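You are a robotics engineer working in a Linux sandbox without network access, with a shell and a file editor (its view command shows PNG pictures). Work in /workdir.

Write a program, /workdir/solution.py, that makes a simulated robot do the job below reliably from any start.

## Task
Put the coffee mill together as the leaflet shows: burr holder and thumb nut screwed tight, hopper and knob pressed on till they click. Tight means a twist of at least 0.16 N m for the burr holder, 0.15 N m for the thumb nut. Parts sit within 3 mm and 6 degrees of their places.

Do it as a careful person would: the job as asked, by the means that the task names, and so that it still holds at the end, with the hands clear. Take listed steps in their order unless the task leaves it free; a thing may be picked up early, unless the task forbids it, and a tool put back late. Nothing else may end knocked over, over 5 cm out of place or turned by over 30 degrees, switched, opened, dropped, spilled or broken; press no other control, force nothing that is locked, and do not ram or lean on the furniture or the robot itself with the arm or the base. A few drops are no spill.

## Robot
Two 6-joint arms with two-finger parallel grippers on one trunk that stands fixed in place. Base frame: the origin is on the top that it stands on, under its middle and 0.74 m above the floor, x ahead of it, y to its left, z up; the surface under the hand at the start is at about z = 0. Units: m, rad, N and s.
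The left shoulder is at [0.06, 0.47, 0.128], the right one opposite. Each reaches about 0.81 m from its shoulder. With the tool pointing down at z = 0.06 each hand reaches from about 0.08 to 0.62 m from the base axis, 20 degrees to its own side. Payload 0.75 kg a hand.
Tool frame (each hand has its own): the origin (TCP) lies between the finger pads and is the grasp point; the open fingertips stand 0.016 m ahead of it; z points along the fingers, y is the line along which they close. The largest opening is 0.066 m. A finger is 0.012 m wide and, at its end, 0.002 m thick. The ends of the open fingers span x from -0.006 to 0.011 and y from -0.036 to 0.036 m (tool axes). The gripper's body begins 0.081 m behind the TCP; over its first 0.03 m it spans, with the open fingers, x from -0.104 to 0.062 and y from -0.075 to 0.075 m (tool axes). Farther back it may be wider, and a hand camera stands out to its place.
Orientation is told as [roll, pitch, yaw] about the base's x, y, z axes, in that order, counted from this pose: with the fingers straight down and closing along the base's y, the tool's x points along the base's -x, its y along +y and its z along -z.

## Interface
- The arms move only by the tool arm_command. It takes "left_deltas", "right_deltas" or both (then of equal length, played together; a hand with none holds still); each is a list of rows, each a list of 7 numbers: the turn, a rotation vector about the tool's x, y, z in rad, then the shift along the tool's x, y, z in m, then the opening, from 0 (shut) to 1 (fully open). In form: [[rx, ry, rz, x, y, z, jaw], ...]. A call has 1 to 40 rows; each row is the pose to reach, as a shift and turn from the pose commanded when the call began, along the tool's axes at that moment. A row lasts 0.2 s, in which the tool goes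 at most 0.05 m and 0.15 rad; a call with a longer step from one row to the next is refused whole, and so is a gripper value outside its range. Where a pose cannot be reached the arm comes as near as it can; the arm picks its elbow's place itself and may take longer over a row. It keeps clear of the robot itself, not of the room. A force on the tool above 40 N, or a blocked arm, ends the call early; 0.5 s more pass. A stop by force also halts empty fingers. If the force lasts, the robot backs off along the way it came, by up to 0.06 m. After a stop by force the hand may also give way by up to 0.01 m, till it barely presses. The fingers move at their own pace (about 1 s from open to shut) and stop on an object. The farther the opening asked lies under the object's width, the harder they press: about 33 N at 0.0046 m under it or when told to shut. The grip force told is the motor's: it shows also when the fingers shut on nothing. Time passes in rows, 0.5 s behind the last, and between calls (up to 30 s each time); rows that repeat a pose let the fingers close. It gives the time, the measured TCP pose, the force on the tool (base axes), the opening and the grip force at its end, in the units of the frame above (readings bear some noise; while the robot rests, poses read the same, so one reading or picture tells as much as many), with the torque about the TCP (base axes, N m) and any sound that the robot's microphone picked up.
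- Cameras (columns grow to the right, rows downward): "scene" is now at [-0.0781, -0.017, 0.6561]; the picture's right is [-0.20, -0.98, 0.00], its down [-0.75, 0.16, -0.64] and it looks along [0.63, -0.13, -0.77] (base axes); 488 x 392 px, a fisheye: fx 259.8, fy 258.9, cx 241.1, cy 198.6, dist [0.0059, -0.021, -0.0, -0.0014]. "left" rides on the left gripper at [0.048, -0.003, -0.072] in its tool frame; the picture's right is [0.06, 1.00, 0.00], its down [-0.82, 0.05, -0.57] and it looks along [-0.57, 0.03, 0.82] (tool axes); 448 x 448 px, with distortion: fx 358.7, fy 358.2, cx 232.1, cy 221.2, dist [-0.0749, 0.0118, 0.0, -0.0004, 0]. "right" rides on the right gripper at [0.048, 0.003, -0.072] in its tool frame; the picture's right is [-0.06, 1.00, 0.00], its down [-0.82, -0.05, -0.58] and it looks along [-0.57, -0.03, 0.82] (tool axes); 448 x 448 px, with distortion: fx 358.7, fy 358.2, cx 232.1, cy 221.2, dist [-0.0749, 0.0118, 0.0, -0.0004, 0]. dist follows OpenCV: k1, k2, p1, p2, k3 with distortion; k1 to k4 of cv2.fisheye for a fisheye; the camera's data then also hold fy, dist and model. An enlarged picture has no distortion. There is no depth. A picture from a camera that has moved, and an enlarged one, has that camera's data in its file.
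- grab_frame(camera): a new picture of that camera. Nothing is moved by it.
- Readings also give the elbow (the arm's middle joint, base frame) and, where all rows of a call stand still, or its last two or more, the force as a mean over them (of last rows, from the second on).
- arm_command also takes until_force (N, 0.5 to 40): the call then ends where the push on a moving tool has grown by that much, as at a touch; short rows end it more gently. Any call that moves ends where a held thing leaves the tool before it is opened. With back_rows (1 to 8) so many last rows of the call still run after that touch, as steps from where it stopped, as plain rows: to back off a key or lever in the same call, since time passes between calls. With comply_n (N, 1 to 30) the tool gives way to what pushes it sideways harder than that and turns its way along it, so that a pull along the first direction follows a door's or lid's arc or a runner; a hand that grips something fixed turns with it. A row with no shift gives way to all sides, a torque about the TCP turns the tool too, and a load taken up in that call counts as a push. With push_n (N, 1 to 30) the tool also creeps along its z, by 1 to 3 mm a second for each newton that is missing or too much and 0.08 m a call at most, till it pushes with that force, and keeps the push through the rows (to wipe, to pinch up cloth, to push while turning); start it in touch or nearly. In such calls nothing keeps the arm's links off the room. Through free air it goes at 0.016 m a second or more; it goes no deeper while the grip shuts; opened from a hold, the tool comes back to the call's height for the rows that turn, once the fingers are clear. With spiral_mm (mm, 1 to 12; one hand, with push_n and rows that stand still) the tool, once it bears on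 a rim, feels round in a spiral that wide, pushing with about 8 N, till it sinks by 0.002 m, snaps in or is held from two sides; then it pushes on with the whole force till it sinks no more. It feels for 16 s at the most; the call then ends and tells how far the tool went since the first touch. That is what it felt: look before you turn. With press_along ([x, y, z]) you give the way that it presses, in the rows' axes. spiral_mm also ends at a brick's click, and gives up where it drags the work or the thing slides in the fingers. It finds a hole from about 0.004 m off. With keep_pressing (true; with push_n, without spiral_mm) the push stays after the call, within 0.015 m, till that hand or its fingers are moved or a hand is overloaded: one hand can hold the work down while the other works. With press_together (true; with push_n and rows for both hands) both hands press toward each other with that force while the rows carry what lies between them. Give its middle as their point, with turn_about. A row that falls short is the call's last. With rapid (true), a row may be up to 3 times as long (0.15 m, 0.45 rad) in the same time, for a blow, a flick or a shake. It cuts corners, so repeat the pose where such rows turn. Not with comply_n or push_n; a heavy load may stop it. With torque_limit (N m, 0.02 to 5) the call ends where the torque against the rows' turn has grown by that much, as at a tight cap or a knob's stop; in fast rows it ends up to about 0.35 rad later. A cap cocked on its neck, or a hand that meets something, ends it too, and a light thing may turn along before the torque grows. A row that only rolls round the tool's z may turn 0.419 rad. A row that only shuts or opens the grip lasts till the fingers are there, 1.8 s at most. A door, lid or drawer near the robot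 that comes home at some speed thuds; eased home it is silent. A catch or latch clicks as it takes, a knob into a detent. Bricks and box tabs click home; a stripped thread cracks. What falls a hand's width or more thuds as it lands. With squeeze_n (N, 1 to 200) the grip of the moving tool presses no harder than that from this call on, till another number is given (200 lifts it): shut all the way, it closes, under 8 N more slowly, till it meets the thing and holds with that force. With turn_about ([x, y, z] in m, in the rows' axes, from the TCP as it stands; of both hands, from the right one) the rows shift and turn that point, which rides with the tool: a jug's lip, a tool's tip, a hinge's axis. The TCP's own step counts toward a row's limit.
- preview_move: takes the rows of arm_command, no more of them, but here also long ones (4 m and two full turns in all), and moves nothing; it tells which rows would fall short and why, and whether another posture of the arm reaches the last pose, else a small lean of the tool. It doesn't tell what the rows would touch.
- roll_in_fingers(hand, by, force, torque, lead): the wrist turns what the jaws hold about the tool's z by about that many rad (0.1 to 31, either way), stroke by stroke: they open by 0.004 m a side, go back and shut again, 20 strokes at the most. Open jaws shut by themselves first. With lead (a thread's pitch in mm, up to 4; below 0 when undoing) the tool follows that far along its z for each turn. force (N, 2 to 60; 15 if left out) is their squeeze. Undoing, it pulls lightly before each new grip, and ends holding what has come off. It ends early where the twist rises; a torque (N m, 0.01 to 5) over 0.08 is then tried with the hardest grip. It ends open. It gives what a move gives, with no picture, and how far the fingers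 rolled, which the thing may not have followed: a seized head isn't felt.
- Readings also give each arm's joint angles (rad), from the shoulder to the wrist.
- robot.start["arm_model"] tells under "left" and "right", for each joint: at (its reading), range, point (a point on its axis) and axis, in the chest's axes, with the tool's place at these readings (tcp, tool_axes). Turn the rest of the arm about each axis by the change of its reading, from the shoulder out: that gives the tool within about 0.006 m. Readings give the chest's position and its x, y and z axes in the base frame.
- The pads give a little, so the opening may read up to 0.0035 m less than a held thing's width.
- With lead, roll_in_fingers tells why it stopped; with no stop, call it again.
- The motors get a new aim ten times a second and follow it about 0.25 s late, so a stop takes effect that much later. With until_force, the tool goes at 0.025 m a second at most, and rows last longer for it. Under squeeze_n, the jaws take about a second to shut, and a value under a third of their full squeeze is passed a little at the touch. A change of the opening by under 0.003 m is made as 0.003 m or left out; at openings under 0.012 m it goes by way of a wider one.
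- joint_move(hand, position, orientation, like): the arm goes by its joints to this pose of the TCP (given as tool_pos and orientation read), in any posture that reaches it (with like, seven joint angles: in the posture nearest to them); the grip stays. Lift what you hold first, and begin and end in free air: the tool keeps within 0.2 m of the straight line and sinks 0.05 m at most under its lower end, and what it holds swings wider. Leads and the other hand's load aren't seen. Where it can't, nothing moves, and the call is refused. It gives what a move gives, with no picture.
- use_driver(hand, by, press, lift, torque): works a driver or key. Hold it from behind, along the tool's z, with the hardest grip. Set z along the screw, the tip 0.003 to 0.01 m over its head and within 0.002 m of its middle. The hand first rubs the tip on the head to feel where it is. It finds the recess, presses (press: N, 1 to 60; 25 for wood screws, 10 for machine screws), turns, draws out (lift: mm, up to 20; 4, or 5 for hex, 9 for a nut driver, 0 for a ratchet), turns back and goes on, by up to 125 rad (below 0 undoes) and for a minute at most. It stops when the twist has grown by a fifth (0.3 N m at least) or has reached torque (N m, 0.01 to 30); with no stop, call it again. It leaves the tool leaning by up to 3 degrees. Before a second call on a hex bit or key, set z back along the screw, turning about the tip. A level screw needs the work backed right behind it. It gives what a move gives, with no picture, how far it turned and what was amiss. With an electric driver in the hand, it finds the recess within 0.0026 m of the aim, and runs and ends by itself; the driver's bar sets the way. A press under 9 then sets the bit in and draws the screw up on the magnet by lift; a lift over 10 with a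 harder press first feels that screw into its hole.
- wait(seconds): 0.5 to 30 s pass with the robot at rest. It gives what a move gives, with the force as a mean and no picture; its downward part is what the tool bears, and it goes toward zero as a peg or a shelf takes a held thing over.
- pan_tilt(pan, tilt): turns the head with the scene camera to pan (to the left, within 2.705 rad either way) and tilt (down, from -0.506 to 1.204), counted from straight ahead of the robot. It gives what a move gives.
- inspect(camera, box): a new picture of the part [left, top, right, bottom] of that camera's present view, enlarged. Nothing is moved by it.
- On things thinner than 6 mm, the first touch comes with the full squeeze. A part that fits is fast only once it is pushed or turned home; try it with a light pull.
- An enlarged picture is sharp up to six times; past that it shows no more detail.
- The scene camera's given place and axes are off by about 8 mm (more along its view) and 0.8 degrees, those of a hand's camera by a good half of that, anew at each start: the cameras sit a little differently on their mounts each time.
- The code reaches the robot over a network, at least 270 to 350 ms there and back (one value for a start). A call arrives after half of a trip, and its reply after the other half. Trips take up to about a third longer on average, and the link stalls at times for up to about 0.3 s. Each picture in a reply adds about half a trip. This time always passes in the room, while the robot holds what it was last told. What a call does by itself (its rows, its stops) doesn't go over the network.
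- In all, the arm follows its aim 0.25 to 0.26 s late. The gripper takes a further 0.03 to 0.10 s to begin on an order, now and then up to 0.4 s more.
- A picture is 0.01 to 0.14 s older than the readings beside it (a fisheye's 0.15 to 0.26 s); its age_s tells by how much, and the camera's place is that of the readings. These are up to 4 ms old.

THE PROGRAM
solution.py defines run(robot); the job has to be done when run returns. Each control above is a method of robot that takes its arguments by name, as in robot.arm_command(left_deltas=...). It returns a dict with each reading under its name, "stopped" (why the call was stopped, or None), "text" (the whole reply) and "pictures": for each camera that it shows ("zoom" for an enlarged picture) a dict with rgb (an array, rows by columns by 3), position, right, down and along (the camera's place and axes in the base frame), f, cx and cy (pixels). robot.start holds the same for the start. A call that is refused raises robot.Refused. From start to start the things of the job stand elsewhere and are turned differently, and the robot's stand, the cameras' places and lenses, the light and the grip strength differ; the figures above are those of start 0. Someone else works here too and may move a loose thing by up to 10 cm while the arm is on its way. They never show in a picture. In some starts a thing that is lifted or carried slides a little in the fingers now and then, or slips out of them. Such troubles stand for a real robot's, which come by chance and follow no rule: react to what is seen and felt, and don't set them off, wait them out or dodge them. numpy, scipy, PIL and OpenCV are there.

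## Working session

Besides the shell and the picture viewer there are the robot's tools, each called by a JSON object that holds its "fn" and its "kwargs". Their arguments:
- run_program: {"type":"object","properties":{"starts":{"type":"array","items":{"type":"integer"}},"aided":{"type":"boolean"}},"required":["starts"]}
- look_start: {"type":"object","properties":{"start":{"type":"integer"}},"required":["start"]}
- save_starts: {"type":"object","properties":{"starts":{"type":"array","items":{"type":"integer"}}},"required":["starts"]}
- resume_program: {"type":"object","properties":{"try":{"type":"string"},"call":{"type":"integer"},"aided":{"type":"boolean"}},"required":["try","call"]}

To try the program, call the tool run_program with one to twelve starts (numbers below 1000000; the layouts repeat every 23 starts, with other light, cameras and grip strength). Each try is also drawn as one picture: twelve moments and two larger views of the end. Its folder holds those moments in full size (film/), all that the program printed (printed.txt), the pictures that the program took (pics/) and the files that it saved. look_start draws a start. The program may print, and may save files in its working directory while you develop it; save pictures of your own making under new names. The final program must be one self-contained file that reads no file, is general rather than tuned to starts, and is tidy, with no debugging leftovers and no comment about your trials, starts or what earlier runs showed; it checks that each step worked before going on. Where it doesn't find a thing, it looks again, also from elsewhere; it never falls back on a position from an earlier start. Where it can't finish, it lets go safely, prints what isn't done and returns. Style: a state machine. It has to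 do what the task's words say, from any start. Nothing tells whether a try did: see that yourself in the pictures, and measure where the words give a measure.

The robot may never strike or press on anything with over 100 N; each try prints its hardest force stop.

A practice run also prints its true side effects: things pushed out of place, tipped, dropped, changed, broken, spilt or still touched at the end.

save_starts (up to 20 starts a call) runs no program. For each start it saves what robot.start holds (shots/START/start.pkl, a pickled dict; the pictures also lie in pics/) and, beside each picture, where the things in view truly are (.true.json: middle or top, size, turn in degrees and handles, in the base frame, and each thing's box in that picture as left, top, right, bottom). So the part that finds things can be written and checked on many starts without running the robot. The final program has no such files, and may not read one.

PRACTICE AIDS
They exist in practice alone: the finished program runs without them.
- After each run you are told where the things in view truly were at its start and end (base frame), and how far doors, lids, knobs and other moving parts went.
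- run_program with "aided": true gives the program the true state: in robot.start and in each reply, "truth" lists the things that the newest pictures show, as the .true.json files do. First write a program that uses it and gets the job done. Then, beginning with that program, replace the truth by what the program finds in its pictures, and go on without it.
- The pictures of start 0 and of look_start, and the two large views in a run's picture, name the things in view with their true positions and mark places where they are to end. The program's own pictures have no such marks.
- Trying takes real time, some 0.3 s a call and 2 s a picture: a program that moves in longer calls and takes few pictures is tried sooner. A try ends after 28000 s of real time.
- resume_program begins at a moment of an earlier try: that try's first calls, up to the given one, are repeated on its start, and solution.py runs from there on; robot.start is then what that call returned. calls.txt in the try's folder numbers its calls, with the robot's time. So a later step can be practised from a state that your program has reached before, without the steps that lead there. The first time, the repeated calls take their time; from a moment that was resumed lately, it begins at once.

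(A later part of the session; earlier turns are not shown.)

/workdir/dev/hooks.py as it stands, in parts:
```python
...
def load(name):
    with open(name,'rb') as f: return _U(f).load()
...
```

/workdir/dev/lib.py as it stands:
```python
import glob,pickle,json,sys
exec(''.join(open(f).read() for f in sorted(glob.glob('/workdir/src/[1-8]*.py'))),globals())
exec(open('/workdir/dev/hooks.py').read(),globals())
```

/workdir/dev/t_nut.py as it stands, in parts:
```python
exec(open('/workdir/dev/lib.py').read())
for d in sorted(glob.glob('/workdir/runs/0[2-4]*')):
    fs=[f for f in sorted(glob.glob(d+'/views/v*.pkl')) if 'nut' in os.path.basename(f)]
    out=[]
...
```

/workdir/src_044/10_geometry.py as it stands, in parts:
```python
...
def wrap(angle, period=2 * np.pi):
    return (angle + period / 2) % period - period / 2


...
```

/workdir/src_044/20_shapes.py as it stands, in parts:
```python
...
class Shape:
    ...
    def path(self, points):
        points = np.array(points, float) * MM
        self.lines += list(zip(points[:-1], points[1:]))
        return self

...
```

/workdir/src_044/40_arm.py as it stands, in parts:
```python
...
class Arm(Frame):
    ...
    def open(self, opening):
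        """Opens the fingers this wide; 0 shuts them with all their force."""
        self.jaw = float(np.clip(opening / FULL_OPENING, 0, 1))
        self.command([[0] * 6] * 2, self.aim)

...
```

```bash
cd /workdir && cat dev/x_nut3.py && grep -E "PROBE" runs/047_start2/log.txt | cut -c1-220 | tail -90; grep PROBE runs/048_start2/log.txt | head -24 | cut -c1-200
```

```text
SPECS['nut'].marks=('holder','spindle')
def _prepare(self):
    bench=self.bench
    self.to_do=[self.parts['nut']]; part=self.part
    self.worker, self.grip = bench.plan_grip(part, [self.worker] if part.parent else bench.arms)
    self.helper, self.fastened = bench.other(self.worker), False
    bench.watch(self.helper)
    return State.PICK
Job.prepare=_prepare
def _fasten(self):
    bench,arm,part,h=self.bench,self.worker,self.part,self.helper
    sp=self.parts['spindle']; out=bearing(h.shoulder-sp.pose().p)
    def at(short): return level_pose(sp.pose().world(43*MM*UP)+(short+6*MM)*level(out),out+np.pi,0)
    def ns():
        h.camera.look(); t=DEV['truth']; return t['nut']['yaw']-t['spindle']['yaw']
    st=dict(last=ns(),total=0.0,rolled=0)
    dev_log(bench,'PROBE placed',st['last'],DEV['truth']['nut'],DEV['truth']['spindle'])
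    def note(tag,expect=0.0):
        T=arm.twist(); F=dev_force(bench,arm); a=ns(); t=DEV['truth']
        st['total']+=expect+wrap(st['last']-a-expect,360); st['last']=a
        dev_log(bench,'PROBE',tag,f"rolled {np.degrees(arm.rolled):.1f} T {T:.2f} over6 {st['total']-2160:.0f} spindle {t['spindle']['yaw']:.0f} tilt {t['spindle']['tilt']} nut {t['nut']['centre']} sp {t['spindle']['centre']}",F,dev_force(bench,h))
    try:
        h.jaw=40/66; bench.move(h,at(0.06)); bench.study(h,[sp,part])
        for s in (0.04,0.025): h.go(at(s)); bench.study(h,[sp,part])
        h.go(at(0),step=0.008); bench.study(h,[sp,part]); h.settle(at(0),0.5*MM); h.open(0)
        dev_log(bench,'helper width',h.width)
        sp.loosen(slack(0.5,0.5,1.5,10)); self.look()
        self.take_on_mill(part, self.grip_for_turning(part, 2 * ROLL_RANGE)[1]); note('gripped')
        for k in range(10):
            arm.press(2); before=arm.rolled; t0=st['total']; high=0
            room=ROLL_RANGE-0.1-before; fast=min(room,np.radians(2160-90-st['total']))
            if fast>0.1:
                arm.roll(fast,0.3,0.12); note('stroke',np.degrees(arm.rolled-before))
            while arm.rolled<ROLL_RANGE-0.15 and st['total']>2160-100:
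                t1=st['total']; arm.roll(0.08,0.03); note('step')
                high=high+1 if st['total']-t1<1.5 else 0
                if high>=6: raise StopIteration
            turned=np.radians(st['total']-t0)
            part.nudge([0,0,-turned/2/np.pi*MM,0,0,-turned]); part.loosen(slack(spin=2)); sp.loosen(slack(0,0,.5,3))
            bench.let_go(arm, part.base, 36 * MM)
            roll, grip = self.grip_for_turning(part, 2 * ROLL_RANGE)
            arm.roll(roll - arm.rolled); self.look(); bench.shut_on(arm, part, grip); note('regrip')
    except Trouble as t: print(t)
    raise StopIteration
Job.fasten=_fasten
[215  472.4] PROBE placed 125.0 {'name': 'thumb nut', 'centre': [0.162, 0.002, 0.161], 'size': [0.024, 0.024, 0.018], 'yaw': 147.0, 'tilt': 0, 'foot_top_z': [0.152, 0.17]} {'name': 'mill spindle', 'centre': [0.162, 0.002
[239  518.7] PROBE gripped rolled -161.3 T 0.03 over6 -2159 spindle 23 tilt 0 nut [0.162, 0.002, 0.162] sp [0.162, 0.002, 0.118] F [0.4, -3.0, 1.0] T [0.07, 0.05, 0.03] F [0.0, 0.5, -0.0] T [0.02, -0.02, -0.01]
[243  527.0] PROBE stroke rolled 158.8 T 0.08 over6 -1839 spindle 23 tilt 0 nut [0.162, 0.002, 0.161] sp [0.162, 0.002, 0.118] F [0.8, -4.1, 1.6] T [-0.05, 0.03, 0.08] F [0.0, 0.7, -1.3] T [0.04, -0.03, -0.03]
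[251  540.5] PROBE regrip rolled -161.1 T -0.01 over6 -1840 spindle 23 tilt 1 nut [0.162, 0.002, 0.161] sp [0.162, 0.002, 0.119] F [0.1, 1.5, 0.2] T [-0.06, -0.02, -0.01] F [0.2, -0.3, -0.0] T [-0.01, -0.03, 0.02]
[255  548.6] PROBE stroke rolled 159.0 T 0.01 over6 -1519 spindle 23 tilt 1 nut [0.162, 0.002, 0.161] sp [0.162, 0.002, 0.119] F [-0.6, 0.4, -0.3] T [-0.12, -0.03, 0.01] F [0.1, 1.3, -0.7] T [0.08, -0.01, -0.08]
[266  567.1] PROBE regrip rolled -163.4 T -0.02 over6 -1518 spindle 24 tilt 0 nut [0.162, 0.002, 0.161] sp [0.162, 0.002, 0.119] F [0.3, -2.0, 0.3] T [-0.02, -0.03, -0.02] F [0.1, 0.5, -0.1] T [-0.05, 0.02, -0.01]
[270  575.4] PROBE stroke rolled 159.1 T 0.05 over6 -1196 spindle 24 tilt 0 nut [0.162, 0.002, 0.16] sp [0.162, 0.002, 0.119] F [-0.2, -0.4, -0.7] T [0.02, 0.08, 0.05] F [-0.6, 0.9, -0.3] T [-0.04, 0.0, -0.02]
[279  589.8] PROBE regrip rolled -162.9 T 0.02 over6 -1195 spindle 25 tilt 0 nut [0.162, 0.002, 0.161] sp [0.162, 0.002, 0.12] F [0.2, -1.2, -0.2] T [-0.03, -0.02, 0.02] F [-0.3, 0.1, -0.0] T [-0.05, 0.03, -0.06]
[283  598.2] PROBE stroke rolled 159.0 T 0.04 over6 -874 spindle 25 tilt 0 nut [0.162, 0.002, 0.16] sp [0.162, 0.002, 0.12] F [-0.3, -1.4, 2.0] T [0.15, 0.05, 0.04] F [0.2, -0.4, -1.8] T [-0.04, -0.01, -0.01]
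[292  613.0] PROBE regrip rolled -163.0 T 0.00 over6 -873 spindle 26 tilt 0 nut [0.162, 0.002, 0.16] sp [0.162, 0.002, 0.12] F [0.1, 1.2, -0.1] T [-0.02, -0.04, 0.0] F [0.2, -0.6, -0.3] T [-0.03, -0.02, 0.01]
[296  621.4] PROBE stroke rolled 159.0 T 0.03 over6 -551 spindle 26 tilt 0 nut [0.162, 0.002, 0.159] sp [0.162, 0.002, 0.12] F [0.0, -0.8, 2.5] T [0.15, 0.03, 0.03] F [0.0, -0.5, -0.8] T [0.06, -0.04, -0.05]
[305  636.2] PROBE regrip rolled -161.8 T 0.03 over6 -552 spindle 26 tilt 0 nut [0.162, 0.002, 0.159] sp [0.162, 0.002, 0.12] F [-0.0, 0.7, 0.0] T [-0.03, -0.02, 0.03] F [0.2, -0.4, -0.3] T [0.0, -0.02, 0.02]
[309  644.4] PROBE stroke rolled 159.0 T 0.06 over6 -231 spindle 26 tilt 0 nut [0.162, 0.002, 0.159] sp [0.162, 0.002, 0.121] F [-0.3, 1.4, 0.2] T [-0.13, 0.12, 0.06] F [0.4, 1.0, -0.8] T [0.07, -0.05, -0.02]
[318  658.9] PROBE regrip rolled -162.2 T 0.00 over6 -230 spindle 27 tilt 0 nut [0.162, 0.002, 0.159] sp [0.162, 0.002, 0.12] F [0.3, -3.0, 1.3] T [0.11, -0.03, 0.0] F [-0.2, 0.2, -1.0] T [0.0, -0.01, -0.02]
[321  664.1] PROBE stroke rolled -22.4 T 0.00 over6 -90 spindle 27 tilt 0 nut [0.162, 0.002, 0.158] sp [0.162, 0.002, 0.12] F [-1.5, 3.1, -1.2] T [-0.12, 0.08, 0.0] F [-0.4, -1.2, -0.7] T [0.03, -0.01, -0.02]
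[323  666.3] PROBE step rolled -17.9 T 0.03 over6 -86 spindle 27 tilt 0 nut [0.162, 0.002, 0.158] sp [0.162, 0.002, 0.12] F [-0.1, -3.6, 3.6] T [0.12, 0.13, 0.03] F [0.5, -0.6, -3.0] T [0.06, -0.06, -0.05]
[325  668.5] PROBE step rolled -13.3 T 0.05 over6 -81 spindle 27 tilt 0 nut [0.162, 0.002, 0.158] sp [0.162, 0.002, 0.12] F [0.0, -3.5, 4.5] T [0.09, 0.09, 0.05] F [1.4, -1.3, -2.3] T [0.1, -0.03, -0.01]
[327  670.6] PROBE step rolled -8.8 T 0.02 over6 -77 spindle 27 tilt 0 nut [0.162, 0.002, 0.158] sp [0.162, 0.002, 0.12] F [-0.7, -1.2, 2.6] T [-0.04, 0.09, 0.02] F [0.3, 1.1, -2.0] T [0.01, -0.03, -0.04]
[329  672.8] PROBE step rolled -4.1 T 0.05 over6 -72 spindle 27 tilt 0 nut [0.162, 0.002, 0.157] sp [0.162, 0.002, 0.12] F [0.6, -3.8, 4.0] T [0.12, 0.13, 0.05] F [0.1, 0.6, -1.7] T [0.11, -0.02, -0.01]
[331  674.9] PROBE step rolled 0.4 T 0.00 over6 -68 spindle 27 tilt 0 nut [0.162, 0.002, 0.157] sp [0.162, 0.002, 0.119] F [0.3, -2.7, 1.6] T [0.11, 0.08, 0.0] F [-0.7, 0.9, -1.9] T [0.01, -0.06, -0.01]
[333  677.1] PROBE step rolled 5.1 T 0.08 over6 -63 spindle 27 tilt 0 nut [0.162, 0.002, 0.157] sp [0.162, 0.002, 0.119] F [0.1, 0.3, 0.8] T [0.0, 0.03, 0.08] F [-1.0, 0.2, -1.3] T [-0.01, -0.03, -0.01]
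[335  679.3] PROBE step rolled 9.4 T 0.03 over6 -59 spindle 27 tilt 0 nut [0.162, 0.002, 0.157] sp [0.162, 0.002, 0.119] F [-0.4, -3.8, 2.5] T [0.03, 0.07, 0.03] F [-0.4, 0.7, -2.3] T [0.03, -0.02, -0.02]
[337  681.5] PROBE step rolled 14.1 T 0.00 over6 -54 spindle 27 tilt 0 nut [0.162, 0.002, 0.157] sp [0.162, 0.002, 0.119] F [-0.1, -0.3, 0.5] T [0.01, 0.06, 0.0] F [-0.6, 0.0, -1.5] T [-0.02, -0.04, -0.03]
[339  683.6] PROBE step rolled 18.7 T 0.07 over6 -49 spindle 27 tilt 0 nut [0.162, 0.002, 0.157] sp [0.162, 0.002, 0.119] F [0.0, -0.4, 0.7] T [-0.02, 0.06, 0.07] F [0.7, 0.7, -1.2] T [-0.05, 0.0, -0.01]
[341  685.8] PROBE step rolled 23.2 T 0.01 over6 -45 spindle 27 tilt 0 nut [0.162, 0.002, 0.157] sp [0.162, 0.002, 0.119] F [-1.3, -1.1, 0.6] T [-0.01, 0.03, 0.01] F [0.6, -0.2, -1.3] T [-0.05, 0.0, 0.0]
[343  687.9] PROBE step rolled 28.0 T 0.00 over6 -40 spindle 27 tilt 0 nut [0.162, 0.002, 0.157] sp [0.162, 0.002, 0.119] F [0.0, -1.2, 0.3] T [0.03, 0.05, 0.0] F [0.6, 1.4, -1.9] T [0.0, -0.03, -0.01]
[345  690.0] PROBE step rolled 32.7 T 0.03 over6 -36 spindle 27 tilt 0 nut [0.162, 0.002, 0.157] sp [0.162, 0.002, 0.119] F [0.2, -0.6, 1.8] T [0.03, 0.08, 0.03] F [0.2, 0.7, -1.5] T [-0.03, 0.03, 0.0]
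[347  692.2] PROBE step rolled 36.9 T 0.02 over6 -31 spindle 27 tilt 0 nut [0.162, 0.002, 0.157] sp [0.162, 0.002, 0.119] F [0.9, -3.8, 2.9] T [0.06, 0.07, 0.02] F [-0.3, 0.1, -2.0] T [-0.04, -0.02, -0.03]
[349  694.3] PROBE step rolled 41.4 T 0.03 over6 -27 spindle 27 tilt 0 nut [0.162, 0.002, 0.157] sp [0.162, 0.002, 0.119] F [0.9, -2.3, 2.4] T [0.04, 0.07, 0.03] F [0.2, 0.5, -1.6] T [-0.06, 0.01, 0.01]
[351  696.5] PROBE step rolled 45.9 T 0.09 over6 -22 spindle 27 tilt 0 nut [0.162, 0.002, 0.157] sp [0.162, 0.002, 0.119] F [-0.7, 2.0, -0.2] T [-0.11, 0.04, 0.09] F [0.2, -0.4, -1.2] T [-0.07, -0.03, -0.03]
[353  698.5] PROBE step rolled 50.2 T 0.11 over6 -18 spindle 27 tilt 0 nut [0.162, 0.002, 0.157] sp [0.162, 0.002, 0.119] F [0.9, -3.4, 2.7] T [0.07, 0.05, 0.11] F [-0.4, 1.5, -1.1] T [-0.02, 0.0, -0.11]
[355  700.9] PROBE step rolled 55.4 T 0.07 over6 -16 spindle 27 tilt 0 nut [0.162, 0.002, 0.157] sp [0.162, 0.002, 0.119] F [0.0, -1.7, 1.8] T [0.01, 0.05, 0.07] F [-0.8, 0.6, -1.9] T [0.0, -0.03, -0.08]
[357  703.0] PROBE step rolled 59.4 T 0.13 over6 -12 spindle 27 tilt 0 nut [0.162, 0.002, 0.157] sp [0.162, 0.002, 0.119] F [-0.1, 0.9, 0.7] T [0.01, 0.02, 0.13] F [0.1, -0.1, -1.0] T [-0.05, -0.02, -0.11]
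[359  705.2] PROBE step rolled 64.0 T 0.14 over6 -12 spindle 23 tilt 0 nut [0.162, 0.002, 0.157] sp [0.162, 0.002, 0.119] F [0.3, 1.0, 0.5] T [-0.02, 0.02, 0.14] F [0.4, -0.1, -1.3] T [-0.03, 0.0, -0.1]
[361  707.3] PROBE step rolled 68.7 T 0.12 over6 -12 spindle 18 tilt 0 nut [0.162, 0.002, 0.157] sp [0.162, 0.002, 0.119] F [0.6, 2.3, -0.9] T [-0.05, 0.02, 0.12] F [-0.3, 0.4, -1.3] T [-0.06, -0.04, -0.13]
[363  709.6] PROBE step rolled 73.3 T 0.11 over6 -13 spindle 13 tilt 0 nut [0.162, 0.002, 0.157] sp [0.162, 0.002, 0.119] F [-0.3, 1.5, 0.1] T [-0.01, 0.03, 0.11] F [-0.1, 0.6, -1.4] T [-0.04, 0.0, -0.08]
[365  711.7] PROBE step rolled 78.4 T 0.06 over6 -13 spindle 8 tilt 0 nut [0.162, 0.002, 0.157] sp [0.162, 0.002, 0.119] F [0.0, 1.9, 0.1] T [-0.04, 0.02, 0.06] F [-0.8, -0.7, -1.4] T [0.0, -0.01, -0.04]
[367  713.9] PROBE step rolled 82.4 T 0.09 over6 -13 spindle 4 tilt 0 nut [0.162, 0.002, 0.157] sp [0.162, 0.002, 0.119] F [0.5, -3.5, 1.2] T [0.08, 0.08, 0.09] F [-1.1, 1.1, -2.1] T [0.02, -0.02, -0.08]
[369  716.1] PROBE step rolled 86.9 T 0.16 over6 -12 spindle 0 tilt 0 nut [0.162, 0.002, 0.157] sp [0.162, 0.002, 0.119] F [0.5, 1.6, 0.1] T [0.0, 0.06, 0.16] F [0.1, 0.2, -0.6] T [-0.03, -0.01, -0.13]
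[350  755.4] PROBE placed 66.0 [0.16, 0.0, 0.162]
[358  769.6] PROBE gripped rolled -162.6 T -0.020 [-0.02] over6 -2161 n-c 7 c-s 0 crank -102 tilt 8 nut 0.162 sp 0.118
[362  777.9] PROBE stroke rolled 158.7 T 0.030 [0.03] over6 -1851 n-c -5 c-s 2 crank -110 tilt 5 nut 0.161 sp 0.118
[372  797.3] PROBE regrip rolled -161.6 T 0.030 [0.03] over6 -1851 n-c -3 c-s 0 crank -109 tilt 7 nut 0.161 sp 0.118
[376  805.6] PROBE stroke rolled 159.2 T 0.030 [0.03] over6 -1532 n-c 7 c-s 1 crank -110 tilt 5 nut 0.16 sp 0.118
[387  824.3] PROBE regrip rolled -163.6 T 0.020 [0.02] over6 -1533 n-c 9 c-s 0 crank -109 tilt 7 nut 0.16 sp 0.118
[391  832.8] PROBE stroke rolled 158.8 T 0.040 [0.04] over6 -1214 n-c -12 c-s 2 crank -110 tilt 4 nut 0.159 sp 0.118
[401  851.2] PROBE regrip rolled -165.3 T 0.030 [0.03] over6 -1213 n-c -11 c-s 0 crank -107 tilt 8 nut 0.159 sp 0.118
[405  859.5] PROBE stroke rolled 158.7 T 0.020 [0.02] over6 -895 n-c -2 c-s 3 crank -110 tilt 4 nut 0.158 sp 0.118
[416  878.5] PROBE regrip rolled -161.3 T -0.020 [-0.02] over6 -895 n-c 1 c-s 0 crank -108 tilt 8 nut 0.158 sp 0.118
[420  886.9] PROBE stroke rolled 158.8 T 0.050 [0.05] over6 -579 n-c 13 c-s 2 crank -110 tilt 5 nut 0.158 sp 0.119
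[430  903.5] PROBE regrip rolled -158.6 T -0.010 [-0.01] over6 -579 n-c -15 c-s 0 crank -109 tilt 7 nut 0.157 sp 0.118
[434  911.8] PROBE stroke rolled 159.0 T 0.050 [0.05] over6 -265 n-c -3 c-s 4 crank -109 tilt 3 nut 0.156 sp 0.118
[444  932.1] PROBE regrip rolled -164.1 T 0.000 [0.0] over6 -266 n-c 0 c-s 2 crank -109 tilt 4 nut 0.156 sp 0.118
[447  937.4] PROBE stroke rolled -13.3 T 0.060 [0.06] over6 -118 n-c -1 c-s 5 crank -109 tilt 1 nut 0.156 sp 0.118
[457  957.2] PROBE regrip rolled -143.8 T 0.000 [0.0] over6 -118 n-c 1 c-s 3 crank -109 tilt 3 nut 0.156 sp 0.118
[461  963.1] PROBE cw rolled -138.5 T 0.040 [0.05, 0.03] over6 -114 n-c -5 c-s 5 crank -109 tilt 3 nut 0.156 sp 0.118
[464  967.1] PROBE cw rolled -133.0 T 0.045 [0.04, 0.05] over6 -109 n-c -10 c-s 5 crank -109 tilt 3 nut 0.156 sp 0.118
[467  971.0] PROBE cw rolled -126.9 T 0.035 [0.03, 0.04] over6 -103 n-c 14 c-s 5 crank -109 tilt 3 nut 0.156 sp 0.118
[470  974.9] PROBE cw rolled -121.2 T 0.030 [0.02, 0.04] over6 -97 n-c 8 c-s 5 crank -109 tilt 3 nut 0.156 sp 0.118
[473  978.9] PROBE cw rolled -115.6 T 0.040 [0.02, 0.06] over6 -91 n-c 2 c-s 5 crank -109 tilt 3 nut 0.156 sp 0.118
[476  982.8] PROBE cw rolled -110.0 T 0.050 [0.05, 0.05] over6 -87 n-c -3 c-s 6 crank -109 tilt 2 nut 0.156 sp 0.118
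[479  986.8] PROBE cw rolled -104.4 T 0.025 [0.03, 0.02] over6 -81 n-c -9 c-s 6 crank -109 tilt 2 nut 0.156 sp 0.118
[482  990.8] PROBE cw rolled -98.6 T 0.020 [0.0, 0.04] over6 -75 n-c -15 c-s 6 crank -109 tilt 2 nut 0.156 sp 0.118
```

```bash
cd /workdir && sed -n 1,145p src/20_shapes.py; grep -n "PROBE" runs/045_start2/log.txt | cut -c1-200 | head -60
```

```text
# ------------------------------------------------- shapes (given in mm)

def circle(r, z, step):
    """Points on a level circle, and its tangents there."""
    a = np.linspace(0, 2 * np.pi, max(10, int(2 * np.pi * r / step)), endpoint=False)
    return np.c_[r * np.cos(a), r * np.sin(a), z + 0 * a], np.c_[-np.sin(a), np.cos(a), 0 * a]


class Shape:
    """A thing's edges, the solids that hide edges and a cloud of points on it, with z up from its foot."""

    def __init__(self, waves=0.0):
        self.rings, self.cones, self.lines, self.faces, self.hulls = [], [], [], [], []
        self.cloud = np.zeros((0, 3))
        self.waves = waves * MM  # how far the edges of its underside stray from being round

    def lathe(self, profile, edges=(), below=(), x=0.0):
        """A turned body: its profile as (radius, height), the corners that show as edges, and those seen from below."""
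        profile, at = np.array(profile, float) * MM, np.array([x * MM, 0, 0])
        self.rings += [(at, *profile[i], i in below) for i in edges + below]
        for a, b in zip(profile[:-1], profile[1:]):
            self.faces.append((at, *a, *b))
            if b[1] - a[1] > 2 * MM:
                self.cones.append((at, *a, *b))
            for r, z in between(a, b, 7 * MM):
                self.cloud = np.vstack([self.cloud, at + circle(r, z, 7 * MM)[0]])
        return self

    def path(self, points):
        points = np.array(points, float) * MM
        self.lines += list(zip(points[:-1], points[1:]))
        return self

    def fourfold(self, points):
        """A path and its mirror images in x and y."""
        for signs in ((1, 1, 1), (1, -1, 1), (-1, 1, 1), (-1, -1, 1)):
            self.path(np.multiply(points, signs))
        return self

    def hull(self, points):
        points = np.array(points, float) * MM
        self.hulls.append(np.unique(ConvexHull(points).equations.round(7), axis=0))
        self.cloud = np.vstack([self.cloud] + [between(p, q, 10 * MM) for p, q in combinations(points, 2)])
        return self

    def box(self, xs, ys, zs, edges=True):
        self.hull([(x, y, z) for x in xs for y in ys for z in zs])
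        if edges:
            corners = [(xs[0], ys[0]), (xs[1], ys[0]), (xs[1], ys[1]), (xs[0], ys[1])]
            for z in zs:
                self.path([(*c, z) for c in corners + corners[:1]])
            for c in corners:
                self.path([(*c, z) for z in zs])
        return self

    def outline(self, eye, step):
        """Points along the edges as seen from eye, and their tangents."""
        points, tangents, lines = [np.zeros((0, 3))], [np.zeros((0, 3))], list(self.lines)
        for at, r, z, from_below in self.rings:
            if eye[2] < z or not from_below:
                ring, along = circle(r, z, step)
                points.append(at + ring)
                tangents.append(along)
        for at, r0, z0, r1, z1 in self.cones:
            d = eye - at
            c = (r0 + (r1 - r0) * (d[2] - z0) / (z1 - z0)) / max(np.hypot(d[0], d[1]), 1e-9)
            if abs(c) < 0.95:
                for a in bearing(d) + np.array([-1, 1]) * np.arccos(c):
                    lines.append((at + r0 * level(a) + z0 * UP, at + r1 * level(a) + z1 * UP))
        for p, q in lines:
            n = max(1, int(np.linalg.norm(q - p) / step))
            points.append(p + np.outer((np.arange(n) + 0.5) / n, q - p))
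            tangents.append(np.tile(unit(q - p), (n, 1)))
        return np.vstack(points), np.vstack(tangents)

    def hides(self, points, eye):
        """Which of the points this shape hides from eye."""
        far = np.linalg.norm(eye - points, axis=1)
        rays = (eye - points) / far[:, None]
        hidden, near, skin = np.zeros(len(points), bool), 0.5 * MM, 0.03 * MM
        with np.errstate(all='ignore'):
            for at, r0, z0, r1, z1 in self.faces:
                (x, y, z), (dx, dy, dz) = (points - at).T, rays.T
                if abs(z1 - z0) < 1e-6:
                    t = (z0 - z) / dz
                    r = np.hypot(x + t * dx, y + t * dy)
                    hidden |= (t > near) & (t < far) & (r > min(r0, r1)) & (r < max(r0, r1))
                    continue
                slope = (r1 - r0) / (z1 - z0)
                r, dr = r0 + slope * (z - z0) - np.sign(z1 - z0) * skin, slope * dz
                a, b, c = dx * dx + dy * dy - dr * dr, x * dx + y * dy - r * dr, x * x + y * y - r * r
                root = np.sqrt(b * b - a * c)
                for t in ((-b - root) / a, (-b + root) / a):
                    hidden |= (t > near) & (t < far) & (z + t * dz > min(z0, z1)) & (z + t * dz < max(z0, z1))
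            for planes in self.hulls:
                slope = rays @ planes[:, :3].T
                t = -(points @ planes[:, :3].T + planes[:, 3] + skin) / slope
                enter, leave = np.where(slope < 0, t, -np.inf).max(1), np.where(slope >= 0, t, np.inf).min(1)
                hidden |= (leave > enter) & (leave > 0) & (leave < far)
        return hidden


def hand_shape(opening):
    """The gripper in its tool frame; the edges are those that its own camera sees."""
    shape = Shape().box((-25, 25), (-75, 75), (-115, -81), edges=False)
    shape.box((-104, 62), (-25, 25), (-115, -81), edges=False).box((-30, 30), (-30, 30), (-200, -115), edges=False)
    for side in (-1, 1):
        def at(x, y, z):
            return x, side * (opening / MM / 2 + y), z
        shape.path([at(7.91, -0.07, 16), at(-1.91, -0.07, 16), at(-23.69, 5.99, -44)])
        shape.path([at(7.91, 2.13, 16), at(13.97, 15.01, -14)])
        shape.hull([at(x, y, 16.3) for x in (-2.2, 8.2) for y in (-0.3, 2.4)]
                   + [at(x, y, -60) for x in (-30, 24) for y in (7, 36)])
        shape.hull([at(x, y, z) for x in (-30, 32) for y in (9, 60) for z in (-81, -46)])
    return shape


OPEN_HAND = hand_shape(66 * MM)
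SHAPES = {
    'jar': Shape().lathe([(0, 0), (30, 0), (30, 7), (29.15, 7), (29.15, 58.5), (24.5, 58.5), (24.5, 71.7),
                          (21.3, 71.7), (21.3, 58.5), (0, 58.5)], edges=(1, 2, 4, 7)),
    'holder': Shape(waves=0.55)
    .lathe([(0, 13), (10.7, 13), (15.6, 13), (25.6, 13), (25.6, 0), (28.7, 0), (28.7, 13), (29.05, 13), (29.05, 17),
            (24.65, 17), (24.65, 29), (21.2, 29), (21.2, 17), (15.6, 17), (15.6, 14), (10.7, 14), (10.7, 17),
            (2.9, 17), (2.9, 23.6), (0, 23.6)], edges=(5, 8, 10, 11, 13, 16), below=(1, 2, 4))
    .fourfold([(24.26, 4.35, 17), (24.26, 4.35, 29), (20.84, 3.9, 29), (20.84, 3.9, 17)])
    .fourfold([(4, 9.9, 17), (4, 14.9, 17)]),
    'spindle': Shape().lathe([(0, 0), (12.55, 0), (12.55, 6), (11.2, 6), (5.85, 18), (5.3, 18), (5.3, 57.9),
                              (0, 57.9)], edges=(1, 2, 4, 6))
    .box((-3.4, 3.4), (-3.4, 3.4), (57.9, 70)).lathe([(2.9, 70), (2.9, 82), (1.9, 83), (0, 83)], edges=(2,)),
    'ring': Shape().lathe([(13.8, 0), (18.5, 0), (19.5, 2), (19.5, 22), (13.6, 22), (9.05, 16.2), (13.8, 0)],
                          edges=(1, 3, 4, 5), below=(0,))
    .fourfold([(19.2, 3.3, 11.1), (23.75, 3.3, 11.1), (23.75, 3.3, 3), (23.75, 1.75, 0), (23.75, 0, 0)])
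    .fourfold([(23.75, 3.3, 11.1), (23.75, 0, 11.1)])
    .box((19, 23.75), (-3.3, 3.3), (3, 11.1), edges=False).box((-23.75, -19), (-3.3, 3.3), (3, 11.1), edges=False),
    'hopper': Shape().lathe([(25.7, 0), (29.15, 0), (29.15, 50), (25.7, 50), (25.7, 0)], edges=(1, 2, 3), below=(0,))
    .lathe([(6.5, 42), (10.3, 42), (10.3, 50), (6.5, 50), (6.5, 42)], edges=(2, 3), below=(0, 1)),
    'crank': Shape().box((-9.5, 9.5), (-9.5, 9.5), (0, 12)).box((9.5, 70), (-5.25, 5.25), (0, 6))
    .fourfold([(0, 3.7, 12), (3.7, 3.7, 12), (3.7, 0, 12)])
    .lathe([(0, 0), (10.95, 0), (10.95, 6.2), (4.05, 6.2), (4.05, 25), (2.7, 25.9), (0, 26)], edges=(1, 2, 5), x=79.6),
    'nut': Shape().lathe([(0, 0), (11.9, 0), (11.9, 14.2), (7.9, 18), (0, 18)], edges=(1, 2, 3)),
    'knob': Shape().lathe([(0, 0), (9.9, 0), (13.8, 20.5), (13.55, 28), (8.1, 33), (0, 33)], edges=(1, 2, 3, 4)),
}


15:[549 1178.2] PROBE start rolled 98.4 T 0.03 crank -115 c-s 6 n-s -24 w 22.4 jar 1 [0.164, 0.001, 0.036] nut [0.163, -0.001, 0.156] cz 0.147 tilt 2 F [0.6, -2.5, 2.7] T [0.11, 0.08, 0.03]
16:[551 1180.4] PROBE ccw rolled 96.4 T -0.03 crank -113 c-s 6 n-s -24 w 22.4 jar 1 [0.164, 0.001, 0.036] nut [0.163, -0.001, 0.155] cz 0.147 tilt 1 F [0.4, -1.2, 4.6] T [0.07, 0.07, -0.03]
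17:[553 1182.5] PROBE ccw rolled 94.3 T 0.00 crank -111 c-s 6 n-s -24 w 22.4 jar 1 [0.164, 0.001, 0.036] nut [0.163, -0.001, 0.155] cz 0.147 tilt 1 F [1.4, -1.8, 5.9] T [0.08, 0.1, 0.0]
18:[555 1184.7] PROBE ccw rolled 92.3 T -0.09 crank -109 c-s 6 n-s -24 w 22.4 jar 1 [0.164, 0.001, 0.036] nut [0.162, -0.001, 0.155] cz 0.146 tilt 1 F [0.8, -1.5, 1.1] T [0.0, 0.04, -0.09]
19:[557 1186.8] PROBE ccw rolled 90.3 T -0.25 crank -107 c-s 6 n-s -24 w 22.4 jar 1 [0.163, 0.001, 0.036] nut [0.162, -0.001, 0.155] cz 0.146 tilt 1 F [-0.7, -0.4, 4.9] T [0.03, -0.02, -0.25]
20:[559 1189.2] PROBE ccw rolled 88.4 T -0.28 crank -106 c-s 6 n-s -23 w 22.4 jar 1 [0.163, 0.001, 0.036] nut [0.161, -0.001, 0.155] cz 0.147 tilt 1 F [-1.7, 2.4, 1.3] T [0.02, -0.04, -0.28]
21:[561 1191.3] PROBE ccw rolled 86.3 T -0.35 crank -105 c-s 5 n-s -24 w 22.4 jar 2 [0.162, 0.001, 0.036] nut [0.16, -0.001, 0.156] cz 0.147 tilt 2 F [-2.4, 3.9, 2.1] T [0.0, -0.07, -0.35]
22:[563 1193.6] PROBE ccw rolled 83.9 T -0.32 crank -104 c-s 6 n-s -24 w 22.4 jar 3 [0.162, 0.001, 0.037] nut [0.159, -0.001, 0.156] cz 0.147 tilt 2 F [-3.1, 4.9, 1.2] T [-0.08, -0.08, -0.32]
23:[565 1195.7] PROBE ccw rolled 81.4 T -0.30 crank -103 c-s 6 n-s -24 w 22.8 jar 3 [0.162, 0.001, 0.037] nut [0.158, -0.001, 0.156] cz 0.147 tilt 2 F [-1.4, 3.1, 0.4] T [0.0, 0.05, -0.3]
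24:[567 1197.8] PROBE ccw rolled 79.3 T -0.30 crank -103 c-s 6 n-s -24 w 22.8 jar 4 [0.161, 0.001, 0.037] nut [0.158, -0.001, 0.156] cz 0.147 tilt 2 F [-2.2, 5.3, -0.5] T [-0.1, -0.06, -0.3]
25:[569 1200.0] PROBE ccw rolled 76.7 T -0.26 crank -103 c-s 6 n-s -24 w 22.8 jar 4 [0.161, 0.001, 0.037] nut [0.157, -0.001, 0.156] cz 0.147 tilt 2 F [-2.6, 4.5, -0.4] T [-0.09, -0.02, -0.26]
26:[571 1202.1] PROBE ccw rolled 74.4 T -0.23 crank -103 c-s 6 n-s -24 w 22.8 jar 4 [0.161, 0.001, 0.037] nut [0.158, -0.002, 0.156] cz 0.147 tilt 2 F [-2.4, 4.0, 1.8] T [-0.08, -0.03, -0.23]
27:[573 1204.3] PROBE ccw rolled 71.8 T -0.16 crank -105 c-s 6 n-s -24 w 22.4 jar 4 [0.162, 0.001, 0.037] nut [0.159, -0.002, 0.156] cz 0.147 tilt 2 F [-2.0, 5.0, 0.7] T [-0.09, -0.02, -0.16]
28:[575 1206.5] PROBE ccw rolled 69.8 T -0.24 crank -105 c-s 5 n-s -24 w 22.4 jar 4 [0.161, 0.001, 0.037] nut [0.158, -0.002, 0.156] cz 0.147 tilt 2 F [-0.9, -0.4, 5.5] T [0.22, 0.06, -0.24]
29:[577 1208.7] PROBE ccw rolled 67.2 T -0.19 crank -105 c-s 6 n-s -24 w 22.4 jar 4 [0.161, 0.001, 0.037] nut [0.159, -0.002, 0.156] cz 0.147 tilt 2 F [0.3, -0.9, 4.7] T [0.29, 0.02, -0.19]
30:[579 1210.8] PROBE ccw rolled 65.2 T -0.21 crank -105 c-s 6 n-s -24 w 22.4 jar 4 [0.161, 0.001, 0.037] nut [0.159, -0.002, 0.156] cz 0.147 tilt 2 F [-1.2, 3.3, 3.8] T [-0.07, 0.03, -0.21]
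31:[581 1212.9] PROBE ccw rolled 62.9 T -0.21 crank -105 c-s 5 n-s -24 w 22.4 jar 4 [0.161, 0.001, 0.037] nut [0.158, -0.002, 0.156] cz 0.147 tilt 2 F [-0.4, -2.2, 5.5] T [0.25, 0.01, -0.21]
32:[583 1215.0] PROBE ccw rolled 60.8 T -0.23 crank -104 c-s 6 n-s -24 w 22.0 jar 4 [0.161, 0.001, 0.037] nut [0.158, -0.003, 0.156] cz 0.147 tilt 2 F [-1.2, -0.5, 6.2] T [0.21, 0.02, -0.23]
33:[585 1217.3] PROBE ccw rolled 58.6 T -0.22 crank -104 c-s 6 n-s -24 w 22.0 jar 5 [0.161, 0.001, 0.037] nut [0.158, -0.003, 0.156] cz 0.147 tilt 2 F [0.2, 0.9, 4.5] T [0.21, 0.0, -0.22]
34:[587 1219.4] PROBE ccw rolled 56.2 T -0.24 crank -104 c-s 6 n-s -24 w 22.4 jar 5 [0.161, 0.001, 0.037] nut [0.158, -0.003, 0.156] cz 0.147 tilt 2 F [-0.4, 3.3, 3.8] T [-0.08, -0.04, -0.24]
35:[589 1221.7] PROBE ccw rolled 53.9 T -0.24 crank -104 c-s 5 n-s -24 w 22.0 jar 5 [0.161, 0.001, 0.037] nut [0.157, -0.003, 0.156] cz 0.147 tilt 2 F [-2.6, 6.6, -1.0] T [-0.13, -0.06, -0.24]
36:[591 1224.1] PROBE ccw rolled 48.6 T -0.34 crank -103 c-s 6 n-s -24 w 21.7 jar 6 [0.16, 0.001, 0.037] nut [0.157, -0.004, 0.156] cz 0.146 tilt 3 F [-3.1, 6.8, 0.5] T [-0.04, -0.05, -0.34]
37:[593 1226.4] PROBE ccw rolled 42.4 T -0.19 crank -103 c-s 6 n-s -24 w 21.3 jar 7 [0.16, 0.001, 0.037] nut [0.157, -0.005, 0.156] cz 0.146 tilt 3 F [-2.6, 5.1, -0.7] T [-0.13, 0.02, -0.19]
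38:[595 1228.7] PROBE ccw rolled 36.4 T -0.23 crank -105 c-s 6 n-s -24 w 20.5 jar 7 [0.16, 0.0, 0.038] nut [0.158, -0.007, 0.156] cz 0.146 tilt 4 F [-2.1, 6.7, 1.1] T [-0.07, -0.02, -0.23]
39:[597 1231.1] PROBE ccw rolled 31.6 T -0.46 crank -101 c-s 6 n-s -24 w 20.5 jar 9 [0.159, 0.001, 0.038] nut [0.155, -0.008, 0.157] cz 0.146 tilt 4 F [-2.1, 2.8, 5.2] T [-0.05, 0.03, -0.46]
40:[599 1233.5] PROBE ccw rolled 24.5 T -0.14 crank -106 c-s 6 n-s -24 w 19.0 jar 10 [0.159, 0.0, 0.038] nut [0.158, -0.01, 0.157] cz 0.146 tilt 5 F [-1.7, 2.9, 2.9] T [-0.02, 0.11, -0.14]
41:[601 1236.0] PROBE ccw rolled 18.7 T -0.10 crank -108 c-s 5 n-s -25 w 17.5 jar 9 [0.16, 0.0, 0.038] nut [0.159, -0.012, 0.157] cz 0.145 tilt 5 F [-0.9, 2.5, 3.0] T [-0.05, 0.05, -0.1]
```

```bash
cd /workdir && cat > dev/t_holder.py <<'E'
exec(open('/workdir/dev/lib.py').read())
for d in sorted(glob.glob('/workdir/runs/0[2-4]*')):
    fs=[f for f in sorted(glob.glob(d+'/views/v*.pkl')) if 'holder' in os.path.basename(f) or 'spindle' in os.path.basename(f)]
    out=[]
    for f in fs:
        try: b,v,png,tr=load(f)
        except Exception as e: continue
        if 'holder' in tr and 'jar' in tr and np.hypot(*(np.subtract(tr['holder']['centre'],tr['jar']['centre'])[:2]))<0.004 and tr['holder']['centre'][2]<0.086:
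            x=(int(wrap(tr['holder']['yaw']-tr['jar']['yaw'],360)),int(round(tr['holder']['centre'][2]*1000)),int(tr['jar']['yaw']))
            if not out or abs(out[-1][0]-x[0])>1: out.append(x)
    if out: print(os.path.basename(d),out, 'end mod30',out[-1][0]%30)
E
timeout 560 python3 dev/t_holder.py 2>&1 | tail -50; ls runs/044_start141/ runs/044_start141/film | head -30; head -c 1500 runs/044_start141/calls.txt
```

```text
028_start0 [(151, 81, -15), (-89, 77, -18), (-13, 74, -53), (-21, 74, -53), (-24, 74, -66), (-27, 74, -85), (-29, 74, -114)] end mod30 1
028_start13 [(141, 80, -7), (-177, 76, -12), (-29, 74, -72), (-31, 74, -80), (-34, 74, -104), (-38, 74, -150)] end mod30 22
028_start2 [(126, 84, 10), (167, 77, 5), (-48, 74, -11), (-50, 74, -21)] end mod30 10
028_start6 [(-41, 85, 90), (-53, 80, 90), (-137, 79, 89), (-147, 79, 89), (-159, 79, 90), (-169, 79, 89), (176, 78, 89), (163, 78, 88), (149, 78, 88), (134, 78, 88), (46, 77, 86), (35, 77, 86), (25, 77, 86), (10, 77, 86), (-5, 76, 86), (-19, 76, 86), (-34, 76, 85), (-48, 76, 85), (-133, 75, 85)] end mod30 17
028_start8 [(-148, 80, -75), (-110, 76, -75), (39, 74, -124), (37, 74, -137), (35, 74, -175), (33, 74, 171), (31, 74, 124)] end mod30 1
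028_start9 [(-46, 84, 93), (-48, 80, 93), (-58, 80, 92), (-139, 79, 92), (-153, 79, 91), (-163, 79, 91), (-179, 79, 91), (167, 78, 91), (152, 78, 91), (137, 78, 91), (123, 78, 91), (44, 77, 89), (34, 77, 89), (24, 77, 89), (14, 77, 89), (1, 77, 87), (-14, 76, 87), (-29, 76, 87), (-43, 76, 87), (-132, 75, 86)] end mod30 18
029_start23 [(157, 84, -23), (-157, 76, -32), (-15, 74, -88)] end mod30 15
029_start24 [(-153, 85, 123), (-71, 77, 120), (36, 74, 71)] end mod30 6
029_start25 [(122, 80, 9), (161, 76, 9), (-48, 74, -12)] end mod30 12
029_start26 [(54, 80, 79), (93, 76, 77), (-116, 74, 25)] end mod30 4
029_start28 [(69, 82, 66), (-173, 77, 64), (-101, 74, 41)] end mod30 19
029_start30 [(-180, 82, -45), (-142, 76, -47), (8, 74, -92)] end mod30 8
029_start32 [(-47, 85, 90), (-2, 76, 85), (142, 74, -1)] end mod30 22
029_start33 [(146, 85, -12), (-175, 76, -15), (-26, 74, -19)] end mod30 4
029_start34 [(-54, 85, -171), (-11, 76, -176), (136, 74, 121), (132, 74, 123)] end mod30 12
029_start45 [(-134, 84, 179), (-92, 76, 175), (54, 74, 139)] end mod30 24
030_start26 [(55, 82, 87), (-180, 77, 75), (-116, 74, 61)] end mod30 4
030_start27 [(42, 85, 108), (148, 77, 105), (-131, 74, 69)] end mod30 19
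030_start29 [(-71, 85, 88), (-30, 76, 82), (116, 74, 79)] end mod30 26
030_start31 [(-147, 81, -78), (-103, 76, -83), (44, 74, -90)] end mod30 14
030_start34 [(-76, 83, -166), (-71, 80, -166), (-33, 76, -168), (116, 74, 154)] end mod30 26
030_start35 [(-159, 85, -51), (-57, 77, -52), (30, 74, -90)] end mod30 0
030_start36 [(142, 83, 3), (136, 80, 2), (177, 76, -1), (-31, 74, -11)] end mod30 29
030_start37 [(35, 85, 117), (37, 80, 117), (147, 77, 112), (-133, 74, 73), (-143, 74, 69)] end mod30 7
030_start38 [(124, 80, 19), (-120, 77, 14), (-45, 74, -12)] end mod30 15
030_start39 [(124, 83, 28), (-132, 77, 25), (-47, 74, 20)] end mod30 13
030_start40 [(-98, 85, -134), (-55, 76, -137), (92, 74, -179)] end mod30 2
030_start45 [(-135, 85, 179), (-87, 76, 171), (54, 74, 116)] end mod30 24
037_start10 [(-147, 83, -61), (-43, 77, -62), (42, 74, -97)] end mod30 12
037_start11 [(130, 85, -178), (170, 76, 179), (-39, 74, 115), (-43, 74, 117)] end mod30 17
037_start12 [(-105, 81, -123), (-55, 76, -136), (95, 74, 157), (85, 74, 158)] end mod30 25
037_start4 [(36, 85, 94), (38, 80, 95), (81, 76, 91), (-126, 74, 27), (-131, 74, 12)] end mod30 19
037_start5 [(164, 80, 17), (-122, 77, 15), (-7, 74, 10)] end mod30 23
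037_start7 [(176, 84, -41), (-145, 76, -43), (4, 74, -64)] end mod30 4
039_start4 [(-132, 74, 13)] end mod30 18
042_start2 [(126, 82, 9), (164, 76, 8), (-44, 74, 4)] end mod30 16
042_start3 [(45, 84, 83), (87, 76, 78), (-125, 74, 46)] end mod30 25
042_start4 [(21, 85, 129), (128, 77, 125), (-149, 74, 91)] end mod30 1
042_start5 [(64, 85, 72), (101, 76, 70), (-106, 74, 57)] end mod30 14
042_start8 [(-151, 84, -74), (-108, 76, -78), (38, 74, -138)] end mod30 8
042_start9 [(-51, 84, 97), (-10, 76, 95), (129, 74, 73)] end mod30 9
043_start2 [(-44, 74, 4)] end mod30 16
045_start2 [(-44, 74, 6)] end mod30 16
047_start2 [(-44, 74, 4)] end mod30 16
048_start2 [(-44, 74, 4)] end mod30 16
runs/044_start141/:
calls.txt
film
film.png
pics
printed.txt
solution.py

runs/044_start141/film:
00_0s.png
01_44s.png
02_94s.png
03_161s.png
04_232s.png
05_334s.png
06_468s.png
07_652s.png
08_853s.png
09_1056s.png
10_1235s.png
11_1373s.png
1 0.9 s joint_move
2 1.9 s joint_move
3 5.4 s arm_command
4 9.8 s arm_command
5 11.3 s pan_tilt
6 11.6 s grab_frame
7 12.1 s grab_frame
8 12.5 s inspect
9 13.0 s inspect
10 29.3 s inspect
11 29.8 s inspect
12 30.3 s inspect
13 30.8 s inspect
14 31.2 s inspect
15 31.7 s inspect
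16 32.2 s inspect
17 32.6 s inspect
18 44.2 s grab_frame
19 48.5 s arm_command
20 48.8 s inspect
21 54.5 s arm_command
22 54.9 s inspect
23 62.5 s arm_command
24 62.8 s inspect
25 69.1 s arm_command
26 69.5 s grab_frame
27 73.6 s arm_command
28 73.9 s grab_frame
29 79.6 s arm_command
30 79.9 s inspect
31 87.7 s arm_command
32 88.0 s inspect
33 93.7 s arm_command
34 98.5 s arm_command
35 103.4 s arm_command
36 103.7 s grab_frame
37 107.2 s arm_command
38 107.6 s grab_frame
39 109.9 s arm_command
40 110.2 s grab_frame
41 112.5 s arm_command
42 112.9 s grab_frame
43 118.4 s arm_command
44 118.7 s inspect
45 121.5 s grab_frame
46 124.0 s arm_command
47 125.6 s arm_command
48 127.2 s arm_command
49 128.9 s arm_command
50 129.2 s inspect
51 130.3 s grab_frame
52 132.6 s arm_command
53 134.2 s arm_command
54 135.8 s arm_command
55 137.4 s arm_command
56 137.7 s inspect
57 138.6 s grab_frame
58 140.8 s arm_command
59 141.1 s inspect
60 143.6 s arm_command
61 143.9 s inspect
62 146.3 s arm_command
63 147.7 s arm_command
64 149.7 s arm_command
65 150.1 s inspect
66 151.1 s inspect
67 157.1 s arm_command
68 161.2 s arm_command
69 161.5 s grab_frame
70 166.6 s arm_command
71 168.7 s arm_command
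72 169.0 s inspect
7
```

```bash
cd /workdir && cat dev/build.py && ls dev && cat dev/dev.py 2>/dev/null | head -120; grep -n "def shut_on" -A32 src/50_bench.py; grep -n "def let_go" -A22 src/50_bench.py; grep -n "def withdraw" -A28 src/50_bench.py; cat dev/x_nut2.py
```

```text
"""build.py [exp.py]  -> solution.py (dev build with hooks);  build.py final -> clean build"""
import sys,glob,re
final=len(sys.argv)>1 and sys.argv[1]=='final'
parts=[open(f).read() for f in sorted(glob.glob('/workdir/src/[0-9]*.py'))]
s=''.join(parts)
if final:
    s=''.join(l for l in s.splitlines(True) if '#DEV' not in l)
    s=re.sub(r'\n{4,}','\n\n\n',s).rstrip()+'\n'
else:
    s+='\n'+open('/workdir/dev/hooks.py').read()
    for a in sys.argv[1:]:
        s+='\n'+(open(a).read() if a.endswith('.py') else a+'\n')
compile(s,'solution.py','exec')
open('/workdir/solution.py','w').write(s)
print(len(s.splitlines()),'lines')
aided.py
base0.py
build.py
cal1.pkl
cal1.py
cal2.py
dims.py
dims2.py
dims3.py
e1.py
e10.py
e11.py
e12.py
e13.py
e2.py
e3.py
e4.py
e5.py
e6.py
e7.py
e8.py
e9.py
ed.py
err.py
fing.py
fing2.py
fit1.py
hooks.py
l
lag.py
lib.py
mont.py
p
shapes.py
show.py
show2.py
src_old1
t_cal.py
t_col.py
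t_ekf.py
t_find.py
t_fol.py
t_fol2.py
t_fol3.py
t_head.py
t_holder.py
t_hunt.py
t_nut.py
t_plan.py
t_play.py
t_reach.py
t_rev.py
t_tr.py
t_wide.py
track.py
unused.py
vision.py
x_arm.py
x_arm2.py
x_drop.py
x_mill.py
x_nut.py
x_nut2.py
x_nut3.py
x_nut4.py
x_tumble.py
391:    def shut_on(self, arm, part, grip):
392-        arm.settle(part.stance() @ grip)
393-        dev_miss(self, arm, part.stance() @ grip, 'grip')  #DEV
394-        arm.open(0)
395-        dev_log(self, 'width', part.name, arm.width, self.link.reply[arm.side + '_gripper_force'])  #DEV
396-        if arm.width < 3 * MM or not part.fallen() and abs(arm.width - part.width) > 2.5 * MM:
397-            arm.open(part.spec.opening * MM)
398-            raise Trouble(f'the {arm.side} hand has missed the {part.name}')
399-        arm.load, arm.load_width = part, arm.width
400-
401-    def let_go(self, arm, base, opening=None):
402-        """Takes the strain off the held part and opens the fingers; from now on it hangs on base."""
403-        part = arm.load
404-        arm.press(0)
405-        arm.load = None
406-        if part.parent is arm.tool:
407-            part.attach(base, slack())
408-        part.loosen(slack(0.7, 0.7, 0.7, 2))
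409-        arm.open(opening or part.spec.opening * MM)
410-
411-
401:    def let_go(self, arm, base, opening=None):
402-        """Takes the strain off the held part and opens the fingers; from now on it hangs on base."""
403-        part = arm.load
404-        arm.press(0)
405-        arm.load = None
406-        if part.parent is arm.tool:
407-            part.attach(base, slack())
408-        part.loosen(slack(0.7, 0.7, 0.7, 2))
409-        arm.open(opening or part.spec.opening * MM)
410-
411-
281:    def withdraw(self, arm):
282-        """Draws the hand straight out from among the parts."""
283-        tool, others = arm.tool.pose(), self.obstacles(arm.load, *(a.tool for a in self.arms))
284-        level_hand = arm.is_level()
285-        near = others[np.linalg.norm((others - tool.p) * (1, 1, level_hand), axis=1) < 0.05]
286-        if len(near) and level_hand:
287-            back = min(TIP + 28 * MM - tool.local(near)[:, 2].min(), 55 * MM)
288-            if back > 3 * MM:
289-                arm.go(tool.shifted(-back * tool.axis), push=0)
290-        elif len(near):
291-            rise = near[:, 2].max() + 14 * MM - tool.world(self.moving_cloud(arm))[:, 2].min()
292-            if rise > 3 * MM:
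293-                arm.go(self.raised(arm, tool, rise), step=0.01, push=0)
294-
295-    def move(self, arm, goal):
296-        """Travels to goal; a change between a level and a downward hand is made beside the work."""
297-        if arm.is_level() != (goal.axis[2] > -0.4):
298-            yaw = -50 * DEG * arm.sign
299-            stages = [hand_pose(arm.shoulder * [1, 1, 0] + 0.27 * level(yaw) + 0.22 * UP, yaw, 35 * DEG),
300-                      level_pose(arm.shoulder * [1, 1, 0] + 0.34 * level(yaw) + 0.2 * UP, yaw, 0)]
301-            here, there = stages[::-1] if arm.is_level() else stages
302-            self.travel(arm, here)
303-            arm.swing(arm.angles_for(there))
304-        self.travel(arm, goal)
305-
306-    def rest(self, arm):
307-        self.move(arm, hand_pose((0.32, 0.3 * arm.sign, 0.25), -0.6 * arm.sign))
308-
309-    def watch(self, arm):
def _probe(self):
    bench,arm,part=self.bench,self.worker,self.part
    crank=self.parts['crank']
    def beside_disc(short):
        out = crank.pose().yaw
        return level_pose(crank.pose().world(PIN + 8 * MM * UP) + short * level(out), out + np.pi, 0)
    self.reach_crank(beside_disc, 36 * MM, [self.parts['hopper'], crank])
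    self.take_on_mill(part, self.grip_for_turning(part, 2)[1])
    arm.press(2)
    def note(tag):
        T=arm.twist(); F=dev_force(bench,arm)
        self.helper.camera.look()
        t=DEV['truth']; c,s,n=(t[k]['yaw'] for k in('crank','spindle','nut'))
        dev_log(bench,'PROBE',tag,f"rolled {np.degrees(arm.rolled):.1f} T {T:.2f} crank {c:.0f} c-s {wrap(c-s,90):.0f} n-s {wrap(n-s,360):.0f} w {arm.width*1000:.1f} jar {t['jar']['yaw']:.0f} {t['jar']['centre']} nut {t['nut']['centre']} cz {t['crank']['centre'][2]} tilt {t['crank']['tilt']}",F)
    note('start')
    try:
        for k in range(30):
            arm.roll(0.025,0.0125); note('cw')
    except Trouble: pass
    raise StopIteration
Job.check=_probe
```

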